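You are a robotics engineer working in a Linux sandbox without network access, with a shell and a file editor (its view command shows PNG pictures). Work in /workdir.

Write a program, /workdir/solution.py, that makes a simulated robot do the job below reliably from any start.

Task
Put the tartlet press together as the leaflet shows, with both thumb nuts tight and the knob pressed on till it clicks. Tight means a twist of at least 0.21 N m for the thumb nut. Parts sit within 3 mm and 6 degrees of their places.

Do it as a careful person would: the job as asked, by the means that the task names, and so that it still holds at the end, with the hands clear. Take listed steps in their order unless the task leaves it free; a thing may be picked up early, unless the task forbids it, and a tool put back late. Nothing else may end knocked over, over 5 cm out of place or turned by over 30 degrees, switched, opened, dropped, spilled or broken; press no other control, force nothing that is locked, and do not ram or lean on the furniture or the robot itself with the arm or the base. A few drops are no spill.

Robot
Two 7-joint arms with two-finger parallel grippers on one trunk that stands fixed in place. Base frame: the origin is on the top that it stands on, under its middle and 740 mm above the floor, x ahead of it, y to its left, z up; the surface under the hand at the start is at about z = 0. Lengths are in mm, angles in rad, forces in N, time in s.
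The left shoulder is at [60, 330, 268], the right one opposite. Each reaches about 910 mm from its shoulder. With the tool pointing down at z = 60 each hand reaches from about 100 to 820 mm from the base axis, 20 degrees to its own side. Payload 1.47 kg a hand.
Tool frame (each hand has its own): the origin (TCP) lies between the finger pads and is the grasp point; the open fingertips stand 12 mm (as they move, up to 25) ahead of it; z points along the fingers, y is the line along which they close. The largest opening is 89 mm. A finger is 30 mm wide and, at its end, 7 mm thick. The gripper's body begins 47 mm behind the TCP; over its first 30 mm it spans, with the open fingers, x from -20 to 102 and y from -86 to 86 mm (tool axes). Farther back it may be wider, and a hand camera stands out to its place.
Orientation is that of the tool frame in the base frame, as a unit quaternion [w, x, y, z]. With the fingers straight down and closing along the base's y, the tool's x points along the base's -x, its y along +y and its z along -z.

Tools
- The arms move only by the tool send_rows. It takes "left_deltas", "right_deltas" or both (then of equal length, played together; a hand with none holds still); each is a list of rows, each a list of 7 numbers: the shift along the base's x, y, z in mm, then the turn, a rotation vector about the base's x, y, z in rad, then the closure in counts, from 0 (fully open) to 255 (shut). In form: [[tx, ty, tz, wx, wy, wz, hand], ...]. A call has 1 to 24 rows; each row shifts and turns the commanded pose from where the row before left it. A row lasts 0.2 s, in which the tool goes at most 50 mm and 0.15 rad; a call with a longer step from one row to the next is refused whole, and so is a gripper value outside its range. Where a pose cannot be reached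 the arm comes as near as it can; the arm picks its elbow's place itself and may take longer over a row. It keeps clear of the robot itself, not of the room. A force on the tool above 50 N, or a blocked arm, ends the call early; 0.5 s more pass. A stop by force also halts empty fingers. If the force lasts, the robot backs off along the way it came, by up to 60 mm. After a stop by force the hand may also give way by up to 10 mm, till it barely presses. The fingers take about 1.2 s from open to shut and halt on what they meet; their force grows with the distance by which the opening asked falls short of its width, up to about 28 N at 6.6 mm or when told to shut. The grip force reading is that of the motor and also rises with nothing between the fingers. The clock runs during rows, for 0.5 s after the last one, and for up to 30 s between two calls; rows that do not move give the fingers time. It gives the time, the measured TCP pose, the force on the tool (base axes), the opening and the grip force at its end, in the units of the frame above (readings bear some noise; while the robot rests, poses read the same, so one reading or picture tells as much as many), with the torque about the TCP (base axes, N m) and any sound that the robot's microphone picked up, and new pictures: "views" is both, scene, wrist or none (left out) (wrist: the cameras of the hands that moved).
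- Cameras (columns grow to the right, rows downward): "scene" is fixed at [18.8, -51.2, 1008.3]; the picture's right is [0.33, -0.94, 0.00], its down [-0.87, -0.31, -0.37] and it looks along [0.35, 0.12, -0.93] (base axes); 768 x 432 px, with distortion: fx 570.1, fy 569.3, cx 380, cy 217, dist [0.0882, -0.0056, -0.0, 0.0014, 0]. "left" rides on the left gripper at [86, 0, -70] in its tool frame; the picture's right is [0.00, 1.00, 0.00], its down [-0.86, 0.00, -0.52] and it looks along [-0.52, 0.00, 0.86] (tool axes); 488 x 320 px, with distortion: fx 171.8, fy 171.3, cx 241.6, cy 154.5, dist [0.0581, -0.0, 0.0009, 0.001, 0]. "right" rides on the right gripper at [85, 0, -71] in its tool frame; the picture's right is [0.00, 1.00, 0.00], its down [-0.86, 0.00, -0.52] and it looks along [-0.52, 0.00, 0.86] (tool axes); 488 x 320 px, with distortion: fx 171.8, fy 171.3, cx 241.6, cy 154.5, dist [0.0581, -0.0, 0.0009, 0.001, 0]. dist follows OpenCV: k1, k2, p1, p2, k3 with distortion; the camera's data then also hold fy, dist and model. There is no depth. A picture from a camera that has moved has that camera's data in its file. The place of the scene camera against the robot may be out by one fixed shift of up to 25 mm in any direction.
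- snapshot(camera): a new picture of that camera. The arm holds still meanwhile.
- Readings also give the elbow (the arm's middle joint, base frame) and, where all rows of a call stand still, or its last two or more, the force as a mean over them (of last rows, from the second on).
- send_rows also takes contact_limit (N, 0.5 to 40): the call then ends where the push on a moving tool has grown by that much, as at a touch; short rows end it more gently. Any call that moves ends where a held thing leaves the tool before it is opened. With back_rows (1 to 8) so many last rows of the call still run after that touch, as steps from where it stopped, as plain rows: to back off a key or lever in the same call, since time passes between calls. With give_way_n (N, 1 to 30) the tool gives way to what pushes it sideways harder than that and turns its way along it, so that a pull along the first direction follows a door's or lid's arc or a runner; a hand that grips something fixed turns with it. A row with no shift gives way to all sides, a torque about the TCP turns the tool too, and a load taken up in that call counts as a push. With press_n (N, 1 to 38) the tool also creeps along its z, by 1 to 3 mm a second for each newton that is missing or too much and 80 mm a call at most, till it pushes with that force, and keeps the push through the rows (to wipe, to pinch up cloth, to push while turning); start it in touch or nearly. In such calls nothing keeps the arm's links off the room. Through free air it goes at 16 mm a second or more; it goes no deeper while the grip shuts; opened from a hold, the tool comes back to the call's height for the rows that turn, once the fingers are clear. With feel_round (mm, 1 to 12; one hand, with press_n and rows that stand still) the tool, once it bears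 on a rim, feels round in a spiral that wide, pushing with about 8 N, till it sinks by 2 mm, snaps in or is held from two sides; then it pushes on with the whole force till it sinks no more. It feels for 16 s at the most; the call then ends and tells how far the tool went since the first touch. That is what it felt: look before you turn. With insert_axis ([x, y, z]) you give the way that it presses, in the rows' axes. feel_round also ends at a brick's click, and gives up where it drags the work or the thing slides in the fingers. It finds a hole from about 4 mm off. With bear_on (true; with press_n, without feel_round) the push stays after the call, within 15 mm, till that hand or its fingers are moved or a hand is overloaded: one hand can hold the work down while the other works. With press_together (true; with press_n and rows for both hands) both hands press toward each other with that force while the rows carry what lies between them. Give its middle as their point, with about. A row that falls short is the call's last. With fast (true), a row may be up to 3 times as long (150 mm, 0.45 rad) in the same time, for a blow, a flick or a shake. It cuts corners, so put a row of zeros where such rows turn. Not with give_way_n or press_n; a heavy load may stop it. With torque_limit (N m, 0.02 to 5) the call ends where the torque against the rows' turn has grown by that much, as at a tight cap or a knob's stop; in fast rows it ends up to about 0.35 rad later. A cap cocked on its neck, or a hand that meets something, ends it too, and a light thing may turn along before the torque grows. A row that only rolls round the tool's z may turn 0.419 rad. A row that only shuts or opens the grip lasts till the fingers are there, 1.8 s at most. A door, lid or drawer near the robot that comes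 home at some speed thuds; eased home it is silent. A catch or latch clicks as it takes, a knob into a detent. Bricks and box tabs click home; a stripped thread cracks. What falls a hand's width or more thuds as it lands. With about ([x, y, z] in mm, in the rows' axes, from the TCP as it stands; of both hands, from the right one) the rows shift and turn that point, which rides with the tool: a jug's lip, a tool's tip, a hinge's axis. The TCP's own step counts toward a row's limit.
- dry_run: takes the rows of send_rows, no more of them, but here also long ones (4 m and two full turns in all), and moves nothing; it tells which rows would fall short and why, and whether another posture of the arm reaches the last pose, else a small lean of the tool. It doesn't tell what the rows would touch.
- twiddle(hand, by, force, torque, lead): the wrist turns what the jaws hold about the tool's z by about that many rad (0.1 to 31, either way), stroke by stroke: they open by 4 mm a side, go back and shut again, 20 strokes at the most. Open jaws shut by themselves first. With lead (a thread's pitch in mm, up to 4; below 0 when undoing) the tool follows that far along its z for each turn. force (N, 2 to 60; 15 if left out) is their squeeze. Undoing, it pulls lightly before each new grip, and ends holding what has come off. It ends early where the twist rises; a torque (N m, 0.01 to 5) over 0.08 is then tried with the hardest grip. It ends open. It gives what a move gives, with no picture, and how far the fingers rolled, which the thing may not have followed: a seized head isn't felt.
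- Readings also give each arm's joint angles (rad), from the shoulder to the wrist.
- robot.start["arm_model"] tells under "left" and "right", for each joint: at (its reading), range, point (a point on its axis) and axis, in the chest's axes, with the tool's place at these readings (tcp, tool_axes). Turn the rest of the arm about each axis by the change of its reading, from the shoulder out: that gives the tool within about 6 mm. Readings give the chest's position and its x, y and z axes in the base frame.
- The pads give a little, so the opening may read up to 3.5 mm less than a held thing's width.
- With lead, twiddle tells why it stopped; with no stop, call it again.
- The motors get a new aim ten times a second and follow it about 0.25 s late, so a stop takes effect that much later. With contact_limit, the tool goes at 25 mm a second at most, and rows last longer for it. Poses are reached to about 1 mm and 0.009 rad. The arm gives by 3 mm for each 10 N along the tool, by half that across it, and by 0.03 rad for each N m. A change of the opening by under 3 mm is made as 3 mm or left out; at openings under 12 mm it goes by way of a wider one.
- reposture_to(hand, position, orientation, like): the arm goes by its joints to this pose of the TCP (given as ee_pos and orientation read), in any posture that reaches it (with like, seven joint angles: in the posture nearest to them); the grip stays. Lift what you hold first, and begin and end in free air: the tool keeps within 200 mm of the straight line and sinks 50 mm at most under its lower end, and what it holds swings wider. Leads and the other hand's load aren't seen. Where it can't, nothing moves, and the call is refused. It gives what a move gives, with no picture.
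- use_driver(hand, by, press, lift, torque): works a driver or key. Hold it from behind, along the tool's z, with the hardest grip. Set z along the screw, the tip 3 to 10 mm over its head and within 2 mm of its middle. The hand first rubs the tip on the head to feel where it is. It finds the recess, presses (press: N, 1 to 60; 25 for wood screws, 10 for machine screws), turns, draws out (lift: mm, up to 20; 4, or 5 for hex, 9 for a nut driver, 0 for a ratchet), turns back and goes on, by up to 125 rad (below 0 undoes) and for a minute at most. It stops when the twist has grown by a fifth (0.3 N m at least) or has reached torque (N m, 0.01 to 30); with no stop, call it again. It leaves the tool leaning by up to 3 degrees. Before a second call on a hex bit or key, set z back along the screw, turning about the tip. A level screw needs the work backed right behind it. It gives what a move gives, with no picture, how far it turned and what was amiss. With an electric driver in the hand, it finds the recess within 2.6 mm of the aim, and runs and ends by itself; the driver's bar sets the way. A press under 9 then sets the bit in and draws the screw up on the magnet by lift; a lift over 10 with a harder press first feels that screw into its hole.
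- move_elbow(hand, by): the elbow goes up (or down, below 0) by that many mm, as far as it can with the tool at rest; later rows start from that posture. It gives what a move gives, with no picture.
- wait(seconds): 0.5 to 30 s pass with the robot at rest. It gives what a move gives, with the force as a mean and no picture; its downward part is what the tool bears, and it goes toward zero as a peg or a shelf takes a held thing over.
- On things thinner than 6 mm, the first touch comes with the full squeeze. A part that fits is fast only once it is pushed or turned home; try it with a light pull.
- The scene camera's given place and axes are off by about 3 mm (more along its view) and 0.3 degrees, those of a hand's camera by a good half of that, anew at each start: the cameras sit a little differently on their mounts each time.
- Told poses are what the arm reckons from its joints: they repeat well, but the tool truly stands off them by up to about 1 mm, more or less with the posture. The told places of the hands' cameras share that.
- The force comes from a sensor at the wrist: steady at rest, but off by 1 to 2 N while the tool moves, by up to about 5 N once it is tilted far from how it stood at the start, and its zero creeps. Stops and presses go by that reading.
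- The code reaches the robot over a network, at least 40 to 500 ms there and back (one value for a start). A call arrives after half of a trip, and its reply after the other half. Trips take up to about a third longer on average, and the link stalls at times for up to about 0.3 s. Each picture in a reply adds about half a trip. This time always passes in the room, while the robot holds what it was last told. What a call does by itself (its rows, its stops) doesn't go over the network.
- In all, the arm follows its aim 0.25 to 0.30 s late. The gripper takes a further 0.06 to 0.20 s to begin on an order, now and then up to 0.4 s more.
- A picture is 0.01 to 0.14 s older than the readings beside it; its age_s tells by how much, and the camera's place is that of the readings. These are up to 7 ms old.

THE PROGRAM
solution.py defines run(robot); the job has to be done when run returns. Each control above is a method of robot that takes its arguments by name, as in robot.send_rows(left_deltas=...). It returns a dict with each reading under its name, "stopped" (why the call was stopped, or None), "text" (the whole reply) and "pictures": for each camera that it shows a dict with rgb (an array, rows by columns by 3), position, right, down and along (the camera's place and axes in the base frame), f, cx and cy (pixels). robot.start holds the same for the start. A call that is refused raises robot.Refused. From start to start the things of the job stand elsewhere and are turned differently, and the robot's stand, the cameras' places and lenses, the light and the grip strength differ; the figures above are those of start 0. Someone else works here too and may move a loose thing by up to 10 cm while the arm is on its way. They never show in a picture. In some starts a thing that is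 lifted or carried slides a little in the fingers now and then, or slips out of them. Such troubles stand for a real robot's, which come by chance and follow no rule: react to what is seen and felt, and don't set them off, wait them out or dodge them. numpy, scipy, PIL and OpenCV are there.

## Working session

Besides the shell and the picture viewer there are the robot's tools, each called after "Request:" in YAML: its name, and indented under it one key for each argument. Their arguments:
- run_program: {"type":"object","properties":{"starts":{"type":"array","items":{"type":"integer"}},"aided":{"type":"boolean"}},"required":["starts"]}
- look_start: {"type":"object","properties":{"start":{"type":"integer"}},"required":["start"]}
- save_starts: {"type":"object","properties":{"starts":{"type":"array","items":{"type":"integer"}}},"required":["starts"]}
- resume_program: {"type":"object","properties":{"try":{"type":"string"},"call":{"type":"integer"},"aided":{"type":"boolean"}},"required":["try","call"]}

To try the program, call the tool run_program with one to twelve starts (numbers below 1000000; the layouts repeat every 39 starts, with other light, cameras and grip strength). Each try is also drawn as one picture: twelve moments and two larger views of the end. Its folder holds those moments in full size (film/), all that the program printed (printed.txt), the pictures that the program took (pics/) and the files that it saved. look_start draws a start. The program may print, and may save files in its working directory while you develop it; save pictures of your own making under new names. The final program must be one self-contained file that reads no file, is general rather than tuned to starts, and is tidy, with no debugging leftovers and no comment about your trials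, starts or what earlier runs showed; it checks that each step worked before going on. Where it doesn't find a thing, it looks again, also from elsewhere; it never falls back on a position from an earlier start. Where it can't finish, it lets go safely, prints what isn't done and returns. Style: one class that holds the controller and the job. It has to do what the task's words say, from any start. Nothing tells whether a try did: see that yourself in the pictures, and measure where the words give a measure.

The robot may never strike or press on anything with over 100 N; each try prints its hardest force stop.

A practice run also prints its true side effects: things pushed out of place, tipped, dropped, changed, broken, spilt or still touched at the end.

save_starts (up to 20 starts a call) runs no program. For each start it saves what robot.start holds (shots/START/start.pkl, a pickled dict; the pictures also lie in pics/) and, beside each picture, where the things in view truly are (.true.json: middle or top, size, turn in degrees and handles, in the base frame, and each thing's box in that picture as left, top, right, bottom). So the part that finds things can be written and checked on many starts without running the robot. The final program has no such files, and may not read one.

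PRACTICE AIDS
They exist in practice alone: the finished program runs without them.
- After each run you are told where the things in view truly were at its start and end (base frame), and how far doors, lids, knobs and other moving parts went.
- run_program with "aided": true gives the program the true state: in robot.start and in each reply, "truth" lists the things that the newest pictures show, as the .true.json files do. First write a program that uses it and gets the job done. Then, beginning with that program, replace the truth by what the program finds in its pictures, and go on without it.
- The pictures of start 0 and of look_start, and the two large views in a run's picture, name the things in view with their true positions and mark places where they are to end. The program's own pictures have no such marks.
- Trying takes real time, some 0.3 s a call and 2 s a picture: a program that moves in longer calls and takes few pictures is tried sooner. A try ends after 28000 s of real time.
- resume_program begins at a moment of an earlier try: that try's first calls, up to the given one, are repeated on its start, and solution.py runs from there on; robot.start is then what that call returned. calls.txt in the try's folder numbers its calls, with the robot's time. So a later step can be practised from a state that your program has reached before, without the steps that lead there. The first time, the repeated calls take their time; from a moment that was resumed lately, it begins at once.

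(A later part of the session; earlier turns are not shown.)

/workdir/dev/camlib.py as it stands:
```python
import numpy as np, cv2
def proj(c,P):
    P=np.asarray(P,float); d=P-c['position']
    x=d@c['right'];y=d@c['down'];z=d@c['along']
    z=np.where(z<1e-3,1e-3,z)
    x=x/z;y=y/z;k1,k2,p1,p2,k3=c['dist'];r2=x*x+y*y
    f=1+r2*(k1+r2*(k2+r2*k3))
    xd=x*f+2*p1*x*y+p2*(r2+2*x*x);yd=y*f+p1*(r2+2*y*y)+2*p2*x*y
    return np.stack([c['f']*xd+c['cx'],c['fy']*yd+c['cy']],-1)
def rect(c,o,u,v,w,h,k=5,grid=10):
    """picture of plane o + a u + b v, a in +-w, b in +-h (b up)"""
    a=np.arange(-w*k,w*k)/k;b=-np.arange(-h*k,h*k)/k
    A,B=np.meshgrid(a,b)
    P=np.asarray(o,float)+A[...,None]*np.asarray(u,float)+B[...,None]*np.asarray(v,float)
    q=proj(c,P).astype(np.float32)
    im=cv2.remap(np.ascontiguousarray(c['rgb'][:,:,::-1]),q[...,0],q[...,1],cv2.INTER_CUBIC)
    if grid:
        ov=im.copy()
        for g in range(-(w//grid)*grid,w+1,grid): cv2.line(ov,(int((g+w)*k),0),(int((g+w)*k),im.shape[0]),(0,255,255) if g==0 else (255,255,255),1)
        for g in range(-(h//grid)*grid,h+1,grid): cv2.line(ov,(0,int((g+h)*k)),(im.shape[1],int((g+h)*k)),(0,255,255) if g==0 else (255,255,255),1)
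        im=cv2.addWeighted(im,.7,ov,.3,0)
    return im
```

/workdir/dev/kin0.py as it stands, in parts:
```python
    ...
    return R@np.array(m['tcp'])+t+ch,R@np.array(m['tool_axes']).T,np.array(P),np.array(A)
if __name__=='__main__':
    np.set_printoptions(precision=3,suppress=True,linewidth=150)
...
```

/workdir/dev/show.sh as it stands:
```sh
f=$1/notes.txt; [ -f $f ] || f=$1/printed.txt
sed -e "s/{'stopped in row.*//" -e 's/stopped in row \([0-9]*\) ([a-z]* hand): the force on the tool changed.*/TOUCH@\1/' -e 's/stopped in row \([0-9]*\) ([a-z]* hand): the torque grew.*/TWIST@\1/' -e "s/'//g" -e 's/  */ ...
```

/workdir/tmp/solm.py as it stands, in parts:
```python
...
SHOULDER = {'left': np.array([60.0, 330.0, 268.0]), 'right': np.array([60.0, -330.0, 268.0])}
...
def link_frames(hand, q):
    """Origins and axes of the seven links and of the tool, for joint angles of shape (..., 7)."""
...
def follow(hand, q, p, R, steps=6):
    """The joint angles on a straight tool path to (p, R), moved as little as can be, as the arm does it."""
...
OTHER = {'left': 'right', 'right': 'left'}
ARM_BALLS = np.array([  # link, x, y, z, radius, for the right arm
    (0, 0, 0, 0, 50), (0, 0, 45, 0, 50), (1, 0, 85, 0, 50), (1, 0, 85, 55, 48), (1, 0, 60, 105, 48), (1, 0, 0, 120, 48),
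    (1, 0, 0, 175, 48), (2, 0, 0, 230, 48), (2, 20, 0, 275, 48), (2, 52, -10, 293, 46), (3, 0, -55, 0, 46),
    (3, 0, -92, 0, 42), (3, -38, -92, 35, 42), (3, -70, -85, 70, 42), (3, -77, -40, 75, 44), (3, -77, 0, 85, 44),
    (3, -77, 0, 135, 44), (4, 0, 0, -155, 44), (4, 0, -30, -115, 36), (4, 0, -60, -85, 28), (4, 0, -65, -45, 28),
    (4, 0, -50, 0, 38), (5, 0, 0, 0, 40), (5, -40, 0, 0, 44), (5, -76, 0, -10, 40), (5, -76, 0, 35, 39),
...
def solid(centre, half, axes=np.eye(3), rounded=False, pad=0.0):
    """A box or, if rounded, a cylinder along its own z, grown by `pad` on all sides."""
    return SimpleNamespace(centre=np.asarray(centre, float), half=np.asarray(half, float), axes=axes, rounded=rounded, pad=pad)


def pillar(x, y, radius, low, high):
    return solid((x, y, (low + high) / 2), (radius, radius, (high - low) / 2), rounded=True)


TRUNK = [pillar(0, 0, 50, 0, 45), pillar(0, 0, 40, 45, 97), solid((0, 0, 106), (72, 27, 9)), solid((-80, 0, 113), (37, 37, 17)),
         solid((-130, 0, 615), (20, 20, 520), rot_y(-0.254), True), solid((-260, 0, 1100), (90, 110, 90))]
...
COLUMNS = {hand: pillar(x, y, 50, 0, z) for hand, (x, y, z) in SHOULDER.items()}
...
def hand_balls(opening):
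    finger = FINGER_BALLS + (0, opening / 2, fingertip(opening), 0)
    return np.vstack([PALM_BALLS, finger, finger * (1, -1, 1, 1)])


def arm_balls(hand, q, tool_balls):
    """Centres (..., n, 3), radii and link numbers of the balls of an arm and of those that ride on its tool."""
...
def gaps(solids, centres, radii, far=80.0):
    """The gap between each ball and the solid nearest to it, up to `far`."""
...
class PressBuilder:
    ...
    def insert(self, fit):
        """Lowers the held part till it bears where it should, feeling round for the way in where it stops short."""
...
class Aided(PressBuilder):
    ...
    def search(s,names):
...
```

Request:
run_program:
  starts: [1,3,6,8]
  aided: true

```text
start 1: the program ran to its end; ended at 675 s after 604 calls; force stops 0; side effects: none; picture: runs/010_start1/film.png
truly, at the start (base frame, mm): tartlet press base middle [376.0, 161.0, 67.0], turned 20.0 degrees; press die middle [434.0, 466.0, 12.0], turned -104.0 degrees; fluted tartlet tin middle [492.0, 278.0, 11.0], turned -81.0 degrees; press punch middle [227.0, 240.0, 58.0], turned 171.0 degrees; spacer sleeve middle [574.0, 438.0, 52.0], turned -132.0 degrees; spacer sleeve middle [521.0, 378.0, 52.0], turned -132.0 degrees; press bridge middle [101.0, -163.0, 8.0], turned 79.0 degrees; guide bush middle [142.0, 35.0, 12.0], turned 100.0 degrees; stop ring middle [224.0, 79.0, 5.0], turned -131.0 degrees; thumb nut middle [350.0, 375.0, 7.0], turned -26.0 degrees; thumb nut middle [145.0, 145.0, 7.0], turned -19.0 degrees; palm knob middle [199.0, -56.0, 18.0], turned -115.0 degrees; leaflet middle [542.0, -54.0, 133.0], turned -126.0 degrees; peg rack middle [548.0, 408.0, 17.0], turned -132.0 degrees
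truly, at the end (base frame, mm): tartlet press base middle [376.0, 161.0, 67.0], turned 20.0 degrees; press die middle [434.0, 466.0, 12.0], turned -104.0 degrees; fluted tartlet tin middle [492.0, 278.0, 11.0], turned -81.0 degrees; press punch middle [227.0, 240.0, 58.0], turned 171.0 degrees; spacer sleeve middle [574.0, 438.0, 52.0], turned -132.0 degrees; spacer sleeve middle [521.0, 378.0, 52.0], turned -132.0 degrees; press bridge middle [101.0, -163.0, 8.0], turned 79.0 degrees; guide bush middle [142.0, 35.0, 12.0], turned 100.0 degrees; stop ring middle [224.0, 79.0, 5.0], turned -131.0 degrees; thumb nut middle [350.0, 375.0, 7.0], turned -26.0 degrees; palm knob middle [199.0, -56.0, 18.0], turned -115.0 degrees
308

start 3: the program ran to its end; ended at 599 s after 630 calls; force stops 0; side effects: none; picture: runs/010_start3/film.png
truly, at the start (base frame, mm): tartlet press base middle [382.0, 210.0, 67.0], turned -137.0 degrees; press die middle [97.0, 215.0, 12.0], turned -70.0 degrees; fluted tartlet tin middle [221.0, 150.0, 11.0], turned 64.0 degrees; press punch middle [360.0, 416.0, 58.0], turned -81.0 degrees; spacer sleeve middle [204.0, 477.0, 52.0], turned -91.0 degrees; press bridge middle [333.0, -47.0, 8.0], turned 48.0 degrees; guide bush middle [352.0, 58.0, 12.0], turned -160.0 degrees; stop ring middle [204.0, -67.0, 5.0], turned -72.0 degrees; thumb nut middle [457.0, 20.0, 7.0], turned 171.0 degrees; thumb nut middle [248.0, 64.0, 7.0], turned -54.0 degrees; palm knob middle [314.0, -202.0, 18.0], turned -174.0 degrees; leaflet middle [620.0, 272.0, 133.0], turned -84.0 degrees; peg rack middle [204.0, 517.0, 17.0], turned -91.0 degrees
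truly, at the end (base frame, mm): tartlet press base middle [382.0, 210.0, 67.0], turned -137.0 degrees; press die middle [97.0, 215.0, 12.0], turned -70.0 degrees; fluted tartlet tin middle [221.0, 150.0, 11.0], turned 64.0 degrees; press punch middle [360.0, 416.0, 58.0], turned -81.0 degrees; spacer sleeve middle [205.0, 557.0, 52.0], turned -91.0 degrees; spacer sleeve middle [204.0, 477.0, 52.0], turned -91.0 degrees; press bridge middle [333.0, -47.0, 8.0], turned 48.0 degrees; guide bush middle [352.0, 58.0, 12.0], turned -160.0 degrees; stop ring middle [204.0, -67.0, 5.0], turned -72.0 degrees; thumb nut middle [457.0, 20.0, 7.0], turned 171.0 degrees; thumb nut middle [248.0, 64.0, 7.0], turned -54.0 degrees; palm knob middle [314.0, -202.0, 18.0], turned -174.0 degrees; peg rack middle [204.0, 517.0, 17.0], turned -91.0 degrees; leaflet middle [620.0, 272.0, 133.0], turned -84.0 degrees
378

start 6: the program ran to its end; ended at 617 s after 680 calls; force stops 0; side effects: none; picture: runs/010_start6/film.png
truly, at the start (base frame, mm): tartlet press base middle [346.0, -191.0, 67.0], turned -45.0 degrees; press die middle [316.0, 1.0, 12.0], turned -124.0 degrees; fluted tartlet tin middle [240.0, -49.0, 11.0], turned -24.0 degrees; press punch middle [112.0, 66.0, 58.0], turned -69.0 degrees; spacer sleeve middle [58.0, -93.0, 52.0], turned -73.0 degrees; spacer sleeve middle [81.0, -169.0, 52.0], turned -73.0 degrees; press bridge middle [276.0, -370.0, 8.0], turned -38.0 degrees; guide bush middle [477.0, -286.0, 12.0], turned -21.0 degrees; stop ring middle [549.0, -235.0, 5.0], turned 82.0 degrees; thumb nut middle [546.0, -307.0, 7.0], turned 43.0 degrees; thumb nut middle [285.0, -269.0, 7.0], turned 108.0 degrees; palm knob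 middle [484.0, -407.0, 18.0], turned 57.0 degrees; leaflet middle [545.0, 17.0, 133.0], turned -45.0 degrees
truly, at the end (base frame, mm): tartlet press base middle [346.0, -191.0, 67.0], turned -45.0 degrees; press die middle [316.0, 1.0, 12.0], turned -124.0 degrees; press punch middle [112.0, 66.0, 58.0], turned -69.0 degrees; spacer sleeve middle [58.0, -93.0, 52.0], turned -73.0 degrees; press bridge middle [276.0, -370.0, 8.0], turned -38.0 degrees; guide bush middle [477.0, -286.0, 12.0], turned -21.0 degrees; stop ring middle [549.0, -235.0, 5.0], turned 82.0 degrees; thumb nut middle [546.0, -307.0, 7.0], turned 43.0 degrees; thumb nut middle [285.0, -269.0, 7.0], turned 108.0 degrees; palm knob middle [484.0, -407.0, 18.0], turned 57.0 degrees
406

start 8: the program ran to its end; ended at 585 s after 670 calls; force stops 0; side effects: none; picture: runs/010_start8/film.png
truly, at the start (base frame, mm): tartlet press base middle [307.0, 221.0, 67.0], turned -147.0 degrees; press die middle [188.0, 424.0, 12.0], turned 122.0 degrees; fluted tartlet tin middle [153.0, 266.0, 11.0], turned -120.0 degrees; press punch middle [363.0, 579.0, 58.0], turned -51.0 degrees; spacer sleeve middle [494.0, 483.0, 52.0], turned -139.0 degrees; spacer sleeve middle [434.0, 431.0, 52.0], turned -139.0 degrees; press bridge middle [315.0, 36.0, 8.0], turned -127.0 degrees; guide bush middle [118.0, 169.0, 12.0], turned -83.0 degrees; thumb nut middle [222.0, 335.0, 7.0], turned 177.0 degrees; thumb nut middle [446.0, 203.0, 7.0], turned -130.0 degrees; palm knob middle [118.0, 29.0, 18.0], turned -38.0 degrees; leaflet middle [515.0, -19.0, 133.0], turned -135.0 degrees; peg rack middle [464.0, 457.0, 17.0], turned -139.0 degrees
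truly, at the end (base frame, mm): tartlet press base middle [307.0, 221.0, 67.0], turned -147.0 degrees; press die middle [188.0, 424.0, 12.0], turned 122.0 degrees; fluted tartlet tin middle [153.0, 266.0, 11.0], turned -120.0 degrees; press punch middle [363.0, 579.0, 58.0], turned -51.0 degrees; spacer sleeve middle [494.0, 483.0, 52.0], turned -139.0 degrees; spacer sleeve middle [434.0, 431.0, 52.0], turned -139.0 degrees; press bridge middle [315.0, 36.0, 8.0], turned -127.0 degrees; guide bush middle [118.0, 169.0, 12.0], turned -83.0 degrees; thumb nut middle [222.0, 335.0, 7.0], turned 177.0 degrees; thumb nut middle [446.0, 203.0, 7.0], turned -130.0 degrees; palm knob middle [118.0, 29.0, 18.0], turned -38.0 degrees; pecan filling disc middle [-311.0, -460.0, 14.0], turned -135.0 degrees
336
```

```bash
cd /workdir; cat > tmp/probe.py <<'EOF'
import sys,pickle,re,glob,collections;sys.path.insert(0,'/workdir/tmp')
from solm import *
D=[]
for f in sorted(glob.glob('/workdir/runs/010_start*/probe.pkl')):
  for e in pickle.load(open(f,'rb')):
    m=re.search(r'\(row (\d): ([^;]*); short by ([\d.]+) mm and ([\d.]+) rad',e['text'])
    if not m: e['why']='ok';D.append(e);continue
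    k=int(m[1]);e['why']=m[2];e['k']=k;h=e['h'];q=e['q'];p,R=link_frames(h,q)[7]
    for i in range(k):
        d=np.array(e['rows'][i][:3]);
        if i==k-1: d=d*(1-float(m[3])/max(norm(d),1e-6));e['dir']=np.array(e['rows'][i][:3])/norm(e['rows'][i][:3])
        p=p+d;q=follow(h,q,p,R,8)[-1]
    e['qs']=q;e['p']=p;e['R']=R;e['f']=f;D.append(e)
print(collections.Counter(e['why'] for e in D))
pickle.dump(D,open('/workdir/tmp/probe.pkl','wb'))
print(collections.Counter(t['name'] for L in pickle.load(open('/workdir/tmp/allt.pkl','rb')).values() for t in L))
EOF
python tmp/probe.py; cat > tmp/probe2.py <<'EOF'
import sys,pickle,collections;sys.path.insert(0,'/workdir/tmp')
from solm import *
D=[e for e in pickle.load(open('/workdir/tmp/probe.pkl','rb')) if 'meet' in e['why']]
rows=collections.defaultdict(list)
def part(i): return 'L%d'%ARM_BALLS[i,0] if i<27 else (['palm','palm','palm','palm2','palm2','flange','back','cam','cam2','cam2']+['tip']*3+['pad']*4+['kn1','kn2','kn3']+['tip']*3+['pad']*4+['kn1','kn2','kn3'])[i-27]
for e in D:
    h=e['h'];c,r,l=arm_balls(h,e['qs'],hand_balls(e['w']));best=[]
    for nm,S in [('col',[COLUMNS[h]]),('col',[COLUMNS[OTHER[h]]])]+[(f'trunk{min(i,6)}',[t]) for i,t in enumerate(TRUNK)]:
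        g=gaps(S,c,r,200);g[l<3]=999;i=g.argmin();best.append((g[i],nm,part(i)))
    d=cdist(c,c)-r[:,None]-r;d[~(l[:,None]+3<=l)]=999;i,j=np.unravel_index(d.argmin(),d.shape);best.append((d[i,j],'self'+part(i),part(j)))
    c2,r2,l2=arm_balls(OTHER[h],e['qo'],hand_balls(88));d=cdist(c,c2)-r[:,None]-r2;i,j=np.unravel_index(d.argmin(),d.shape);best.append((d[i,j],'oth'+part(j),part(i)))
    b=min(best);rows[(e['why'][19:],b[1],b[2])].append(b[0])
for k in sorted(rows):
    v=np.array(rows[k])
    if len(v)>2: print(k,len(v),np.percentile(v,[0,20,50,80,100]).round())
EOF
python tmp/probe2.py
```

```text
Counter({"the arm would meet the robot's body": 1181, 'joint 4 at its end (1 is at the shoulder)': 86, 'the arm would meet the other arm': 85, 'joint 2, 4 at its end (1 is at the shoulder)': 48, 'ok': 16, 'joint 4, 7 at its end (1 is at the shoulder)': 5, 'joint 1, 7 at its end (1 is at the shoulder)': 4, 'joint 1 at its end (1 is at the shoulder)': 1, 'joint 1, 4 at its end (1 is at the shoulder)': 1, 'joint 2, 4, 7 at its end (1 is at the shoulder)': 1})
Counter({'thumb nut': 78, 'spacer sleeve': 72, 'tartlet press base': 39, 'press punch': 39, 'press bridge': 39, 'fluted tartlet tin': 38, 'guide bush': 38, 'press die': 37, 'palm knob': 37, 'leaflet': 37, 'stop ring': 36, 'peg rack': 35})
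('the other arm', 'col', 'L5') 4 [20. 21. 22. 24. 27.]
('the other arm', 'col', 'back') 14 [11. 15. 20. 22. 23.]
('the other arm', 'col', 'cam') 15 [ 0.  4.  7. 14. 21.]
('the other arm', 'col', 'kn3') 20 [ 4. 12. 18. 24. 27.]
('the other arm', 'othL0', 'cam') 5 [ 4.  5.  8. 17. 18.]
('the other arm', 'othL0', 'kn3') 7 [12. 14. 23. 28. 29.]
('the other arm', 'othL2', 'L5') 3 [ 9. 15. 23. 25. 27.]
('the other arm', 'othL3', 'L5') 7 [ 1.  3.  4. 16. 21.]
("the robot's body", 'col', 'L5') 6 [-6. -5. 18. 23. 26.]
("the robot's body", 'col', 'back') 30 [ 5. 13. 16. 22. 30.]
("the robot's body", 'col', 'cam') 94 [ 0.  4. 11. 18. 29.]
("the robot's body", 'col', 'kn3') 116 [ 6. 13. 16. 23. 35.]
("the robot's body", 'col', 'palm2') 4 [29. 29. 30. 32. 34.]
("the robot's body", 'col', 'tip') 23 [11. 16. 21. 26. 29.]
("the robot's body", 'selfL0', 'L4') 20 [-14.   2.  13.  25.  36.]
("the robot's body", 'selfL0', 'L5') 18 [ 7. 12. 16. 23. 35.]
("the robot's body", 'selfL0', 'back') 20 [-5. 10. 18. 22. 25.]
("the robot's body", 'selfL0', 'cam') 52 [-19.   4.  10.  16.  26.]
("the robot's body", 'selfL0', 'kn2') 7 [-19.  -4.  21.  24.  25.]
("the robot's body", 'selfL0', 'kn3') 44 [-11.   8.  16.  22.  26.]
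("the robot's body", 'selfL1', 'L4') 69 [-37. -17.  10.  24.  38.]
("the robot's body", 'selfL1', 'L5') 41 [-21. -14.  -3.   3.   7.]
("the robot's body", 'selfL1', 'back') 9 [-33. -15.   2.   8.  30.]
("the robot's body", 'selfL1', 'cam') 14 [-51. -28. -11.  -2.  19.]
("the robot's body", 'selfL1', 'flange') 4 [-34. -27. -22. -21. -19.]
("the robot's body", 'selfL1', 'kn1') 3 [-19. -18. -16.  -7.  -0.]
("the robot's body", 'selfL1', 'kn2') 6 [-47. -47. -37. -27. -23.]
("the robot's body", 'selfL1', 'kn3') 15 [-29. -23.   4.   7.  14.]
("the robot's body", 'selfL1', 'pad') 8 [-33. -14.  -3.   6.   7.]
("the robot's body", 'selfL1', 'palm2') 6 [-30.   1.   3.   4.  11.]
("the robot's body", 'trunk0', 'cam') 6 [-1.  0.  0.  0.  0.]
("the robot's body", 'trunk0', 'tip') 5 [2. 3. 3. 3. 3.]
("the robot's body", 'trunk1', 'kn2') 4 [-13.  -6.  -1.   2.   4.]
("the robot's body", 'trunk1', 'kn3') 10 [-16. -15. -13.  -9.  -5.]
("the robot's body", 'trunk1', 'palm2') 3 [-6. -6. -5. -4. -4.]
("the robot's body", 'trunk1', 'tip') 4 [-6. -6. -6. -5. -4.]
("the robot's body", 'trunk2', 'back') 10 [-13. -13. -11.  -6.   0.]
("the robot's body", 'trunk2', 'cam') 17 [-30. -28. -17.  -5.   3.]
("the robot's body", 'trunk2', 'kn2') 5 [-21. -20. -16. -16. -15.]
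("the robot's body", 'trunk2', 'kn3') 14 [-22. -19. -12.  29.  29.]
("the robot's body", 'trunk2', 'pad') 25 [-16. -16. -14. -11.  -8.]
("the robot's body", 'trunk2', 'palm') 44 [-25. -24. -21. -10.   0.]
("the robot's body", 'trunk2', 'palm2') 12 [-24. -23. -18. -11.  -7.]
("the robot's body", 'trunk3', 'cam') 20 [-38. -30. -15.  -5.   1.]
("the robot's body", 'trunk3', 'kn1') 8 [-28. -23. -13. -10.  -5.]
("the robot's body", 'trunk3', 'kn3') 9 [-26. -18.   0.  12.  25.]
("the robot's body", 'trunk3', 'pad') 3 [-23. -23. -23. -22. -22.]
("the robot's body", 'trunk3', 'palm2') 12 [-53. -45. -40. -27. -23.]
("the robot's body", 'trunk3', 'tip') 6 [-4. -4. -1.  4. 21.]
("the robot's body", 'trunk4', 'L3') 23 [-23.  -4.   0.  13.  22.]
("the robot's body", 'trunk4', 'L4') 5 [-24. -19. -16.  -8.  -5.]
("the robot's body", 'trunk4', 'L5') 67 [-46. -19.  -8.   0.  21.]
("the robot's body", 'trunk4', 'back') 25 [-11.  -9.  -5.  -4.  -1.]
("the robot's body", 'trunk4', 'cam') 55 [-18. -13. -11.  -6.   0.]
("the robot's body", 'trunk4', 'cam2') 4 [-4. -3. -3. -1.  2.]
("the robot's body", 'trunk4', 'kn3') 55 [-12.  -9.  -5.  -2.   2.]
("the robot's body", 'trunk4', 'palm') 6 [-2. -2. -1.  0.  4.]
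("the robot's body", 'trunk4', 'palm2') 17 [-9. -4.  1.  2.  7.]
("the robot's body", 'trunk4', 'tip') 34 [-4. -3. -2.  0.  5.]
("the robot's body", 'trunk6', 'kn1') 3 [15. 15. 15. 15. 15.]
("the robot's body", 'trunk6', 'kn2') 3 [-2.  4. 13. 13. 13.]
("the robot's body", 'trunk6', 'kn3') 8 [11. 15. 22. 23. 25.]
("the robot's body", 'trunk6', 'tip') 18 [ 2. 11. 16. 24. 28.]
```

```bash
cd /workdir; cat > tmp/probe3.py <<'EOF'
import sys,pickle,collections;sys.path.insert(0,'/workdir/tmp')
from solm import *
D=[e for e in pickle.load(open('/workdir/tmp/probe.pkl','rb')) if 'meet' in e['why'] and e['kind']!='trunk']
def part(i): return 'L%d'%ARM_BALLS[i,0] if i<27 else (['palm','palm','palm','palm2','palm2','flange','back','cam','cam2','cam2']+['tip']*3+['pad']*4+['kn1','kn2','kn3']+['tip']*3+['pad']*4+['kn1','kn2','kn3'])[i-27]
rows=collections.defaultdict(list)
for e in D:
    h=e['h'];c,r,l=arm_balls(h,e['qs'],hand_balls(e['w']));S=SHOULDER[h if e['kind']=='own' else OTHER[h]]
    g=gaps([pillar(S[0],S[1],50,0,S[2]),solid(S,(0,0,0),pad=50)],c,r,200);g[l<4]=999;i=g.argmin()
    if g[i]<45: rows[(part(i),int(c[i,2]//60)*60,'w%d'%(e['w']>60) if part(i) in('kn3','tip') else '')].append(g[i])
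for k in sorted(rows):
    v=np.array(rows[k])
    if len(v)>2: print(k,len(v),np.percentile(v,[0,20,50,80,100]).round())
EOF
python tmp/probe3.py; sh dev/show.sh runs/008_start18 | sed -n 82,100p; sh dev/show.sh runs/008_start31 | tail -8
```

```text
('L4', 180, '') 4 [-20.  -9.   2.  13.  25.]
('L4', 240, '') 10 [ 0. 20. 22. 27. 31.]
('L4', 300, '') 22 [-10.  -3.  15.  26.  35.]
('L5', 180, '') 4 [-6. -5.  8. 22. 26.]
('L5', 240, '') 34 [11. 17. 22. 34. 41.]
('L5', 300, '') 11 [ 7. 12. 22. 23. 42.]
('back', 120, '') 34 [ 5. 13. 18. 25. 38.]
('back', 180, '') 7 [ 9. 11. 15. 18. 23.]
('back', 240, '') 49 [10. 16. 21. 24. 31.]
('back', 300, '') 6 [ 6. 14. 19. 23. 23.]
('cam', 60, '') 28 [10. 15. 18. 28. 40.]
('cam', 120, '') 42 [ 1.  8. 12. 16. 31.]
('cam', 180, '') 52 [ 0.  3.  5. 13. 27.]
('cam', 240, '') 50 [ 3.  7. 13. 18. 31.]
('cam', 300, '') 27 [ 2.  7. 10. 18. 44.]
('kn1', 240, '') 4 [15. 17. 19. 25. 33.]
('kn2', 180, '') 3 [18. 18. 18. 23. 26.]
('kn2', 240, '') 14 [ 8. 20. 24. 31. 33.]
('kn3', 60, 'w0') 17 [16. 17. 27. 34. 35.]
('kn3', 60, 'w1') 41 [ 9. 14. 24. 31. 41.]
('kn3', 120, 'w0') 7 [15. 15. 20. 23. 32.]
('kn3', 120, 'w1') 22 [ 7. 12. 17. 24. 30.]
('kn3', 180, 'w0') 27 [12. 16. 19. 21. 22.]
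('kn3', 180, 'w1') 32 [ 4.  9. 14. 17. 23.]
('kn3', 240, 'w0') 53 [10. 15. 22. 26. 34.]
('kn3', 240, 'w1') 30 [ 7. 10. 16. 23. 32.]
('kn3', 300, 'w1') 11 [ 4. 13. 15. 20. 24.]
('palm2', 120, '') 3 [29. 29. 29. 30. 30.]
('tip', 0, 'w0') 6 [13. 17. 24. 27. 36.]
('tip', 0, 'w1') 9 [15. 21. 26. 31. 39.]
('tip', 60, 'w0') 4 [24. 26. 28. 31. 35.]
('tip', 120, 'w1') 4 [16. 16. 18. 25. 33.]
('tip', 180, 'w0') 7 [16. 17. 20. 21. 26.]
('tip', 180, 'w1') 4 [18. 20. 21. 24. 29.]
('tip', 240, 'w1') 8 [11. 16. 24. 26. 36.]
[515|593] plan left [142. 222. 144.] yaw 1.31 lean -0.0 q [ 1.65 -0.64 -0.45 2.81 2.82 -0.95 -0.36] rise 75 cost 4.5
[522|603] {cl: 4} [140.8 222. 152. ] F [-0.3 0.2 -0.2] T [ 0. -0.01 0. ] w 27.6 TOUCH@6
[523|605] {tq: 0.3, pn: 3} [140.8 222. 152. ] F [-0.2 0. 0. ] T [-0.03 0.01 0.02] w 27.6 
[529|611] {tq: 0.3, pn: 3} [141. 221.8 151.4] F [-0.5 0.3 2.7] T [-0.01 0.05 0.04] w 27.6 
[535|618] {tq: 0.3, pn: 3} [140.8 221.8 150.5] F [-1. 0.8 2.7] T [0. 0.05 0.03] w 28.3 
[541|624] {tq: 0.3, pn: 3} [140.8 221.8 149. ] F [-1. 0.7 2.7] T [0.01 0. 0.03] w 28.8 
[547|630] {tq: 0.3, pn: 3} [141.1 221.9 148.2] F [-1. 1. 3.] T [-0.02 0.02 0.04] w 28.8 
[552|636] {tq: 0.3, pn: 3} [140.6 222.1 147.8] F [-0.4 0.9 3. ] T [-0.02 0.04 0.04] w 28.8 
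[558|643] {tq: 0.3, pn: 3} [140.7 221.8 147.9] F [-1.1 1.3 2.7] T [-0.01 0.05 0.04] w 28.3 
[564|652] {tq: 0.3, pn: 3} [140.8 222.1 146.9] F [-0.7 1. 3. ] T [-0.01 0.03 0.04] w 27.6 
[571|659] {tq: 0.3, pn: 3} [140.9 222.2 147.6] F [-3.9 -0.2 2.8] T [-0.11 -0.02 0.03] w 27.6 
[577|666] {tq: 0.3, pn: 3} [141. 222.2 147.2] F [0.1 1. 2.5] T [-0.01 0.02 0.03] w 28.3 
[583|672] {tq: 0.3, pn: 3} [140.6 221.5 148.1] F [1.2 0.6 2.7] T [-0.01 0.02 0.04] w 28.8 
[589|680] {tq: 0.3, pn: 3} [140.7 222.3 147.5] F [-0.2 1.6 2.6] T [0. 0.01 0.03] w 28.8 
[595|688] {tq: 0.3, pn: 3} [140.6 221.6 147.5] F [0.7 2. 5.2] T [-0.05 0. 0.02] w 28.8 
[602|695] {tq: 0.3, pn: 3} [140.7 222.2 147.1] F [0.6 1. 2.5] T [-0.03 0. 0.04] w 28.3 
[607|702] {tq: 0.3, pn: 3} [140.7 222.3 146.9] F [4.4 3.3 2.8] T [-0.07 0.05 0.04] w 27.6 
[614|710] {tq: 0.3, pn: 3} [140.5 221.2 147.8] F [ 3.2 -1.4 1.5] T [0.03 0.03 0.02] w 27.6 
[620|717] {tq: 0.3, pn: 3} [140.9 222.1 147.3] F [0.2 1.4 2.4] T [-0.06 0.05 0.02] w 28.3 
[182|182] plan left [262. 381. 97.] yaw -2.09 lean 0.0 q [ 0.94 -0.31 -1. 2.64 2.74 -0.71 1.32] rise 190 cost 0.1
[191|189] {cl: 4} [261.9 380.8 96.6] F [-0.2 -0.5 0.1] T [ 0.08 -0.04 0. ] w 36.4 
[197|198] {} [261.7 381.1 257.4] F [-0.1 -0.7 0.1] T [ 0.1 -0.01 -0.01] w 0.0 stopped in row 7 (left hand): the held thing left the tool; the commanded pose is now the me
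punch: the part slipped out of the fingers
[199|200] plan left [262. 381. 260.] yaw -2.62 lean 0.0 q [ 0.78 -0.58 -0.66 2.36 2.79 -1.28 0.84] rise 10 cost -0.3
[202|207] FOUND punch [324. 445. 20.] tilt 95 foot -10.0
[202|207] GAVE UP fallen
[202|208] end
```

```bash
cd /workdir; cat > tmp/cs.py <<'EOF'
import sys,pickle,cv2,numpy as np
def sheet(ims,cols,out='/workdir/tmp/a.png'):
    h=max(i.shape[0] for i in ims);w=max(i.shape[1] for i in ims);rows=-(-len(ims)//cols);S=np.zeros((rows*h,cols*w,3),np.uint8)
    for k,i in enumerate(ims): S[k//cols*h:k//cols*h+i.shape[0],k%cols*w:k%cols*w+i.shape[1]]=i
    cv2.imwrite(out,S)
def lab(im,t):
    im=np.ascontiguousarray(im);cv2.putText(im,t,(3,13),0,.45,(0,0,0),3);cv2.putText(im,t,(3,13),0,.45,(0,255,255),1);return im
if __name__=='__main__':
    L=pickle.load(open(f'/workdir/runs/{sys.argv[1]}/log.pkl','rb'))
    if len(sys.argv)<3: print([(i,e['tag']) for i,e in enumerate(L)])
    else: sheet([lab(L[int(i)]['pic']['rgb'][:,:,::-1],i+' '+L[int(i)]['tag']) for i in sys.argv[3:]],int(sys.argv[2]))
EOF
python tmp/cs.py 008_start14 | sed "s/[(),']//g"
```

```text
[0 start 1 start 2 start 3 parked 4 survey 5 survey 6 survey 7 survey 8 survey 9 survey 10 pick die 11 pick die 12 pick die 13 held die 14 press die 15 press die 16 fitted die 17 pick tin 18 pick tin 19 pick tin 20 pick tin 21 pick tin 22 pick tin 23 held tin 24 press tin 25 press tin 26 fitted tin 27 pick punch 28 pick punch 29 pick punch 30 held punch 31 press punch 32 press punch 33 fitted punch 34 pick sleeve 1 35 pick sleeve 1 36 pick sleeve 1 37 held sleeve 38 press sleeve 39 press sleeve 40 fitted sleeve 1 41 pick sleeve 2 42 pick sleeve 2 43 pick sleeve 2 44 held sleeve 45 press sleeve 46 press sleeve 47 fitted sleeve 2 48 pick bridge 49 pick bridge 50 pick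 bridge 51 held bridge 52 press bridge 53 press bridge 54 fitted bridge 55 pick nut 1 56 pick nut 1 57 pick nut 1 58 held nut 59 press nut 60 press nut 61 nut test 62 nut test 63 nut test 64 nut test 65 nut test 66 nut test 67 fitted nut 1 68 pick nut 2 69 pick nut 2 70 pick nut 2 71 held nut 72 press nut 73 press nut 74 fitted nut 2 75 pick bush 76 pick bush 77 pick bush 78 held bush 79 press bush 80 press bush 81 fitted bush 82 pick ring 83 pick ring 84 pick ring 85 held ring 86 press ring 87 press ring 88 fitted ring 89 pick knob 90 pick knob 91 pick knob 92 held knob 93 press knob 94 press knob 95 fitted knob]
```

```bash
cd /workdir; python tmp/cs.py 008_start14 4 7 10 11 15 22 25 28 32 35 39 49 53 56 60 76 80 87 90 94 95
```

```text
(no output)
```

View /workdir/tmp/a.png

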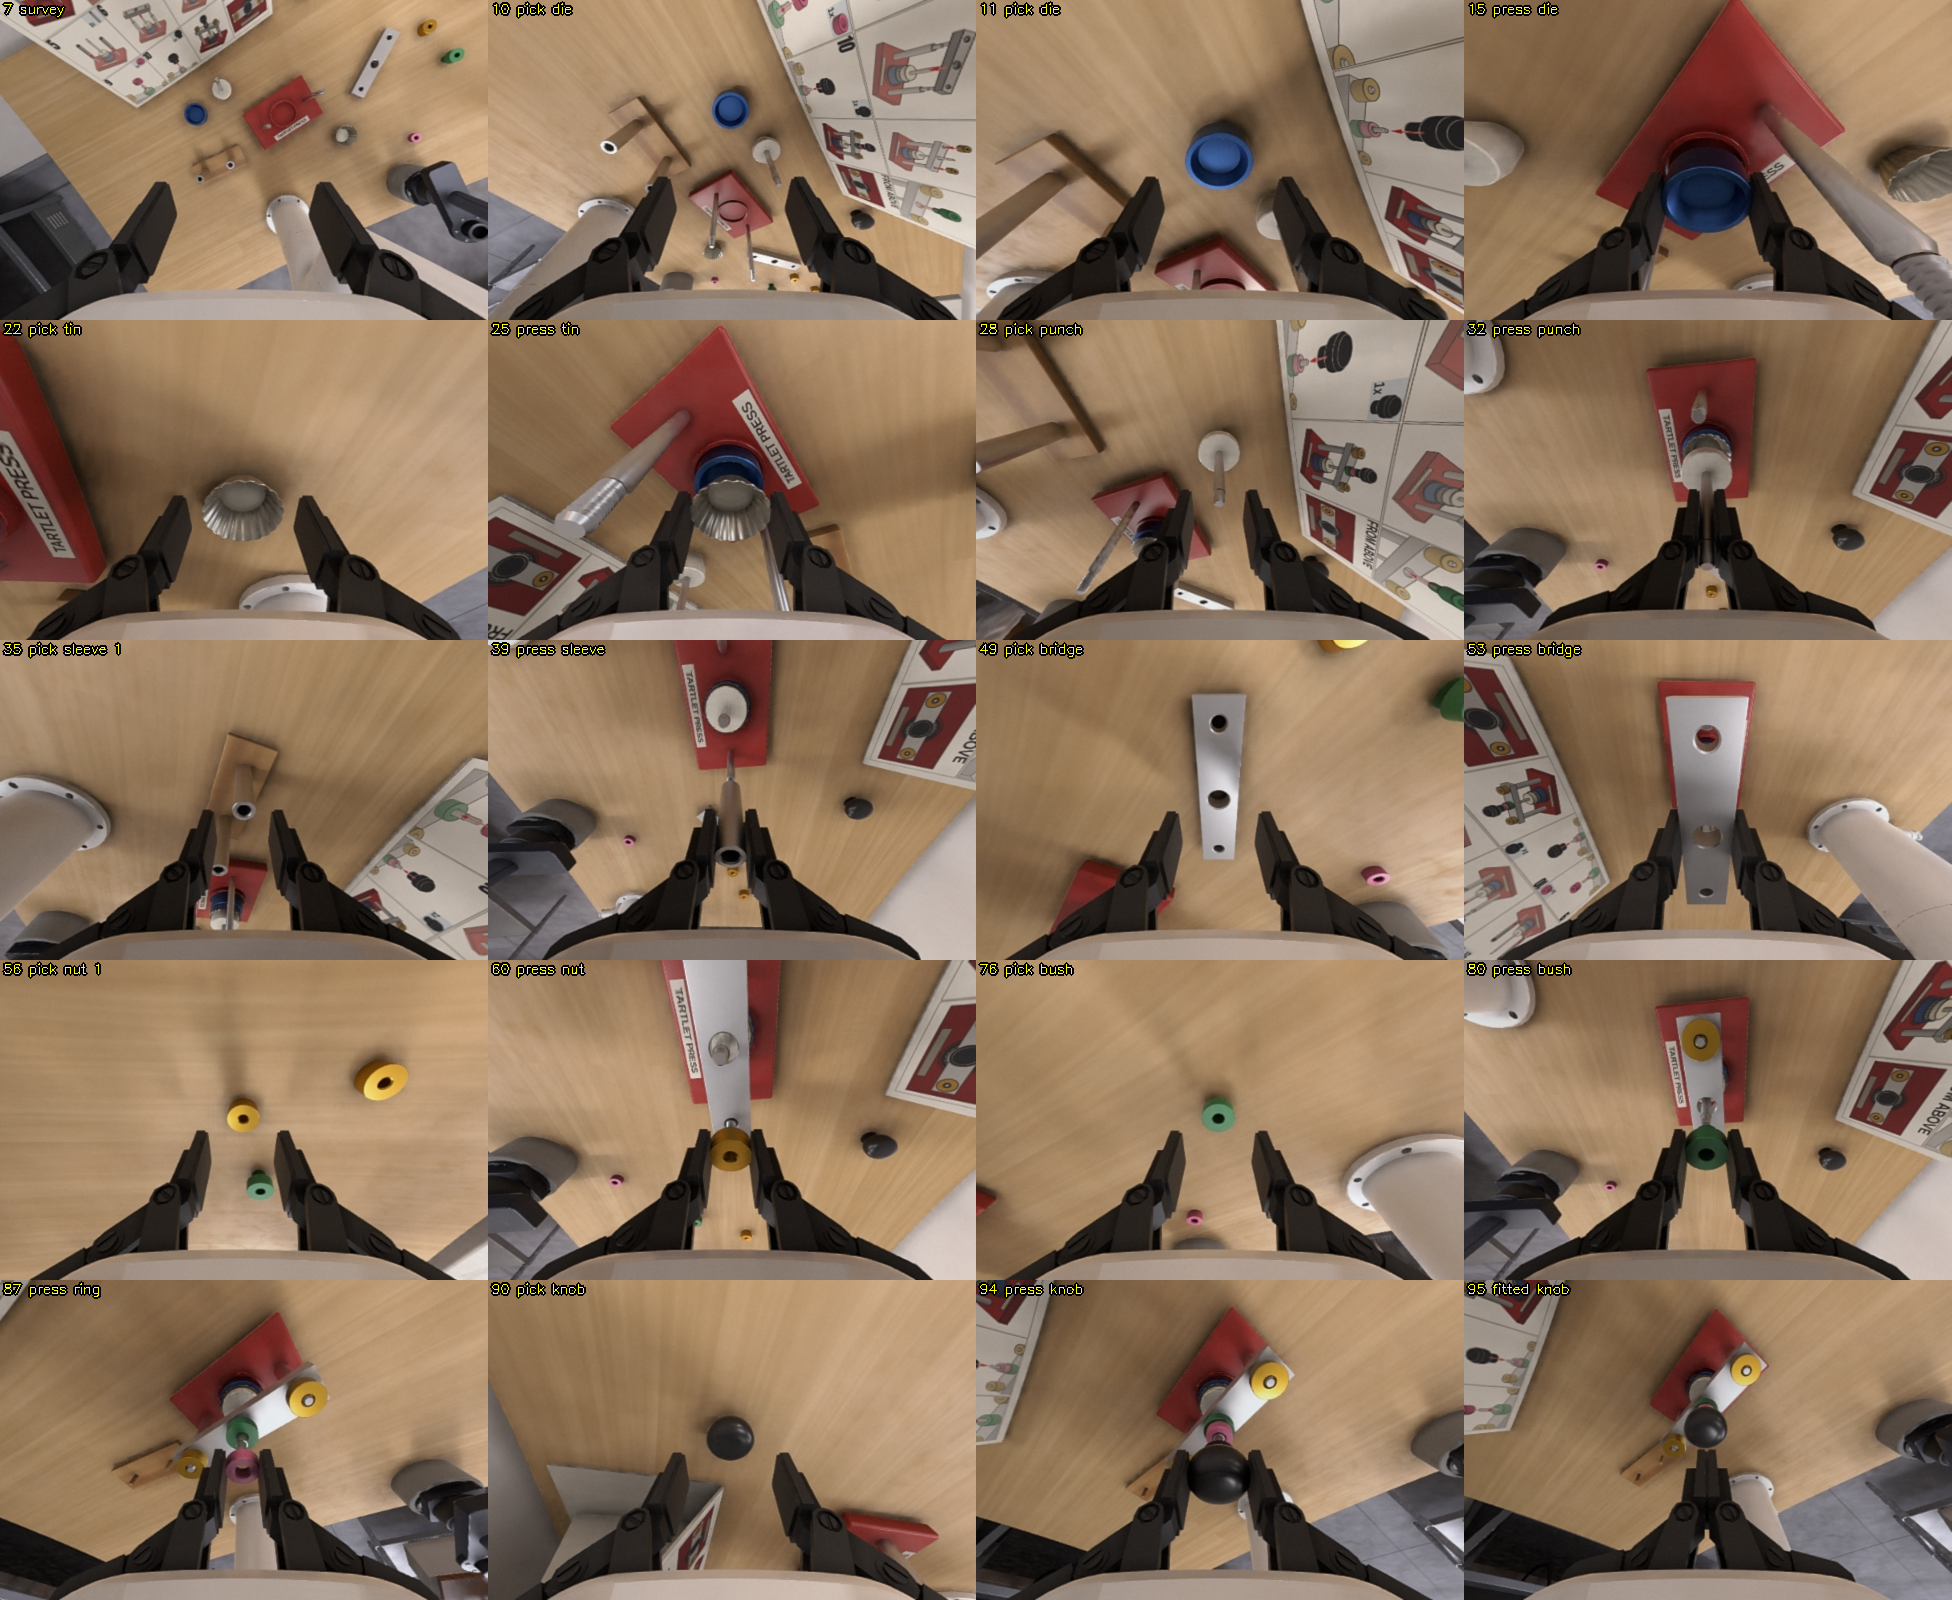

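```bash
cd /workdir; cat > tmp/z1.py <<'EOF'
import sys,pickle;sys.path[:0]=['/workdir/tmp','/workdir/dev']
from solm import *
from cs import sheet,lab
from camlib import proj
ims=[]
for n,h in((3,'left'),(11,'right'),(20,'left'),(30,'right')):
    st=pickle.load(open(f'/workdir/shots/{n}/start.pkl','rb'));c={k:np.array(v) for k,v in st['pictures'][h].items()};w,x,y,z=st[h+'_orientation'];R=Rotation.from_quat([x,y,z,w]).as_matrix();p=np.array(st[h+'_ee_pos'])
    print((R.T@(c['position']-p)).round(2),(R.T@c['along']).round(4),(R.T@c['right']).round(4),c['f'],st[h+'_gripper_width'])
    k=5;x0,y0=90,165;im=cv2.resize((255*(c['rgb'][y0:y0+110,x0:x0+100,::-1]/255.)**.6).astype(np.uint8),None,fx=k,fy=k,interpolation=cv2.INTER_CUBIC)
    for P in[(15,-44.4,12.1),(15,-51.4,12.1),(-15,-44.4,12.1),(15,-44.4,-20),(-15,-44.4,-20),(15,-51.4,-20)]:
        q=(proj(c,p+R@P)-(x0,y0)+.5)*k;cv2.circle(im,tuple(q.astype(int)),2,(0,255,255),-1)
    ims.append(im)
sheet(ims,4)
EOF
python tmp/z1.py
```

```text
[ 85.5  -1.4 -70.3] [-5.155e-01  1.000e-04  8.569e-01] [-5.e-04  1.e+00 -4.e-04] 171.8 89.0
[ 85.4   0.2 -70.3] [-5.169e-01  4.000e-04  8.561e-01] [-1.e-04  1.e+00 -5.e-04] 171.8 88.8
[ 84.8   -0.73 -70.4 ] [-5.167e-01 -6.000e-04  8.561e-01] [-4.e-04  1.e+00  6.e-04] 171.8 88.7
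[ 84.9   0.5 -70.1] [-5.174e-01  8.000e-04  8.558e-01] [ 1.e-04  1.e+00 -9.e-04] 171.8 88.7
```

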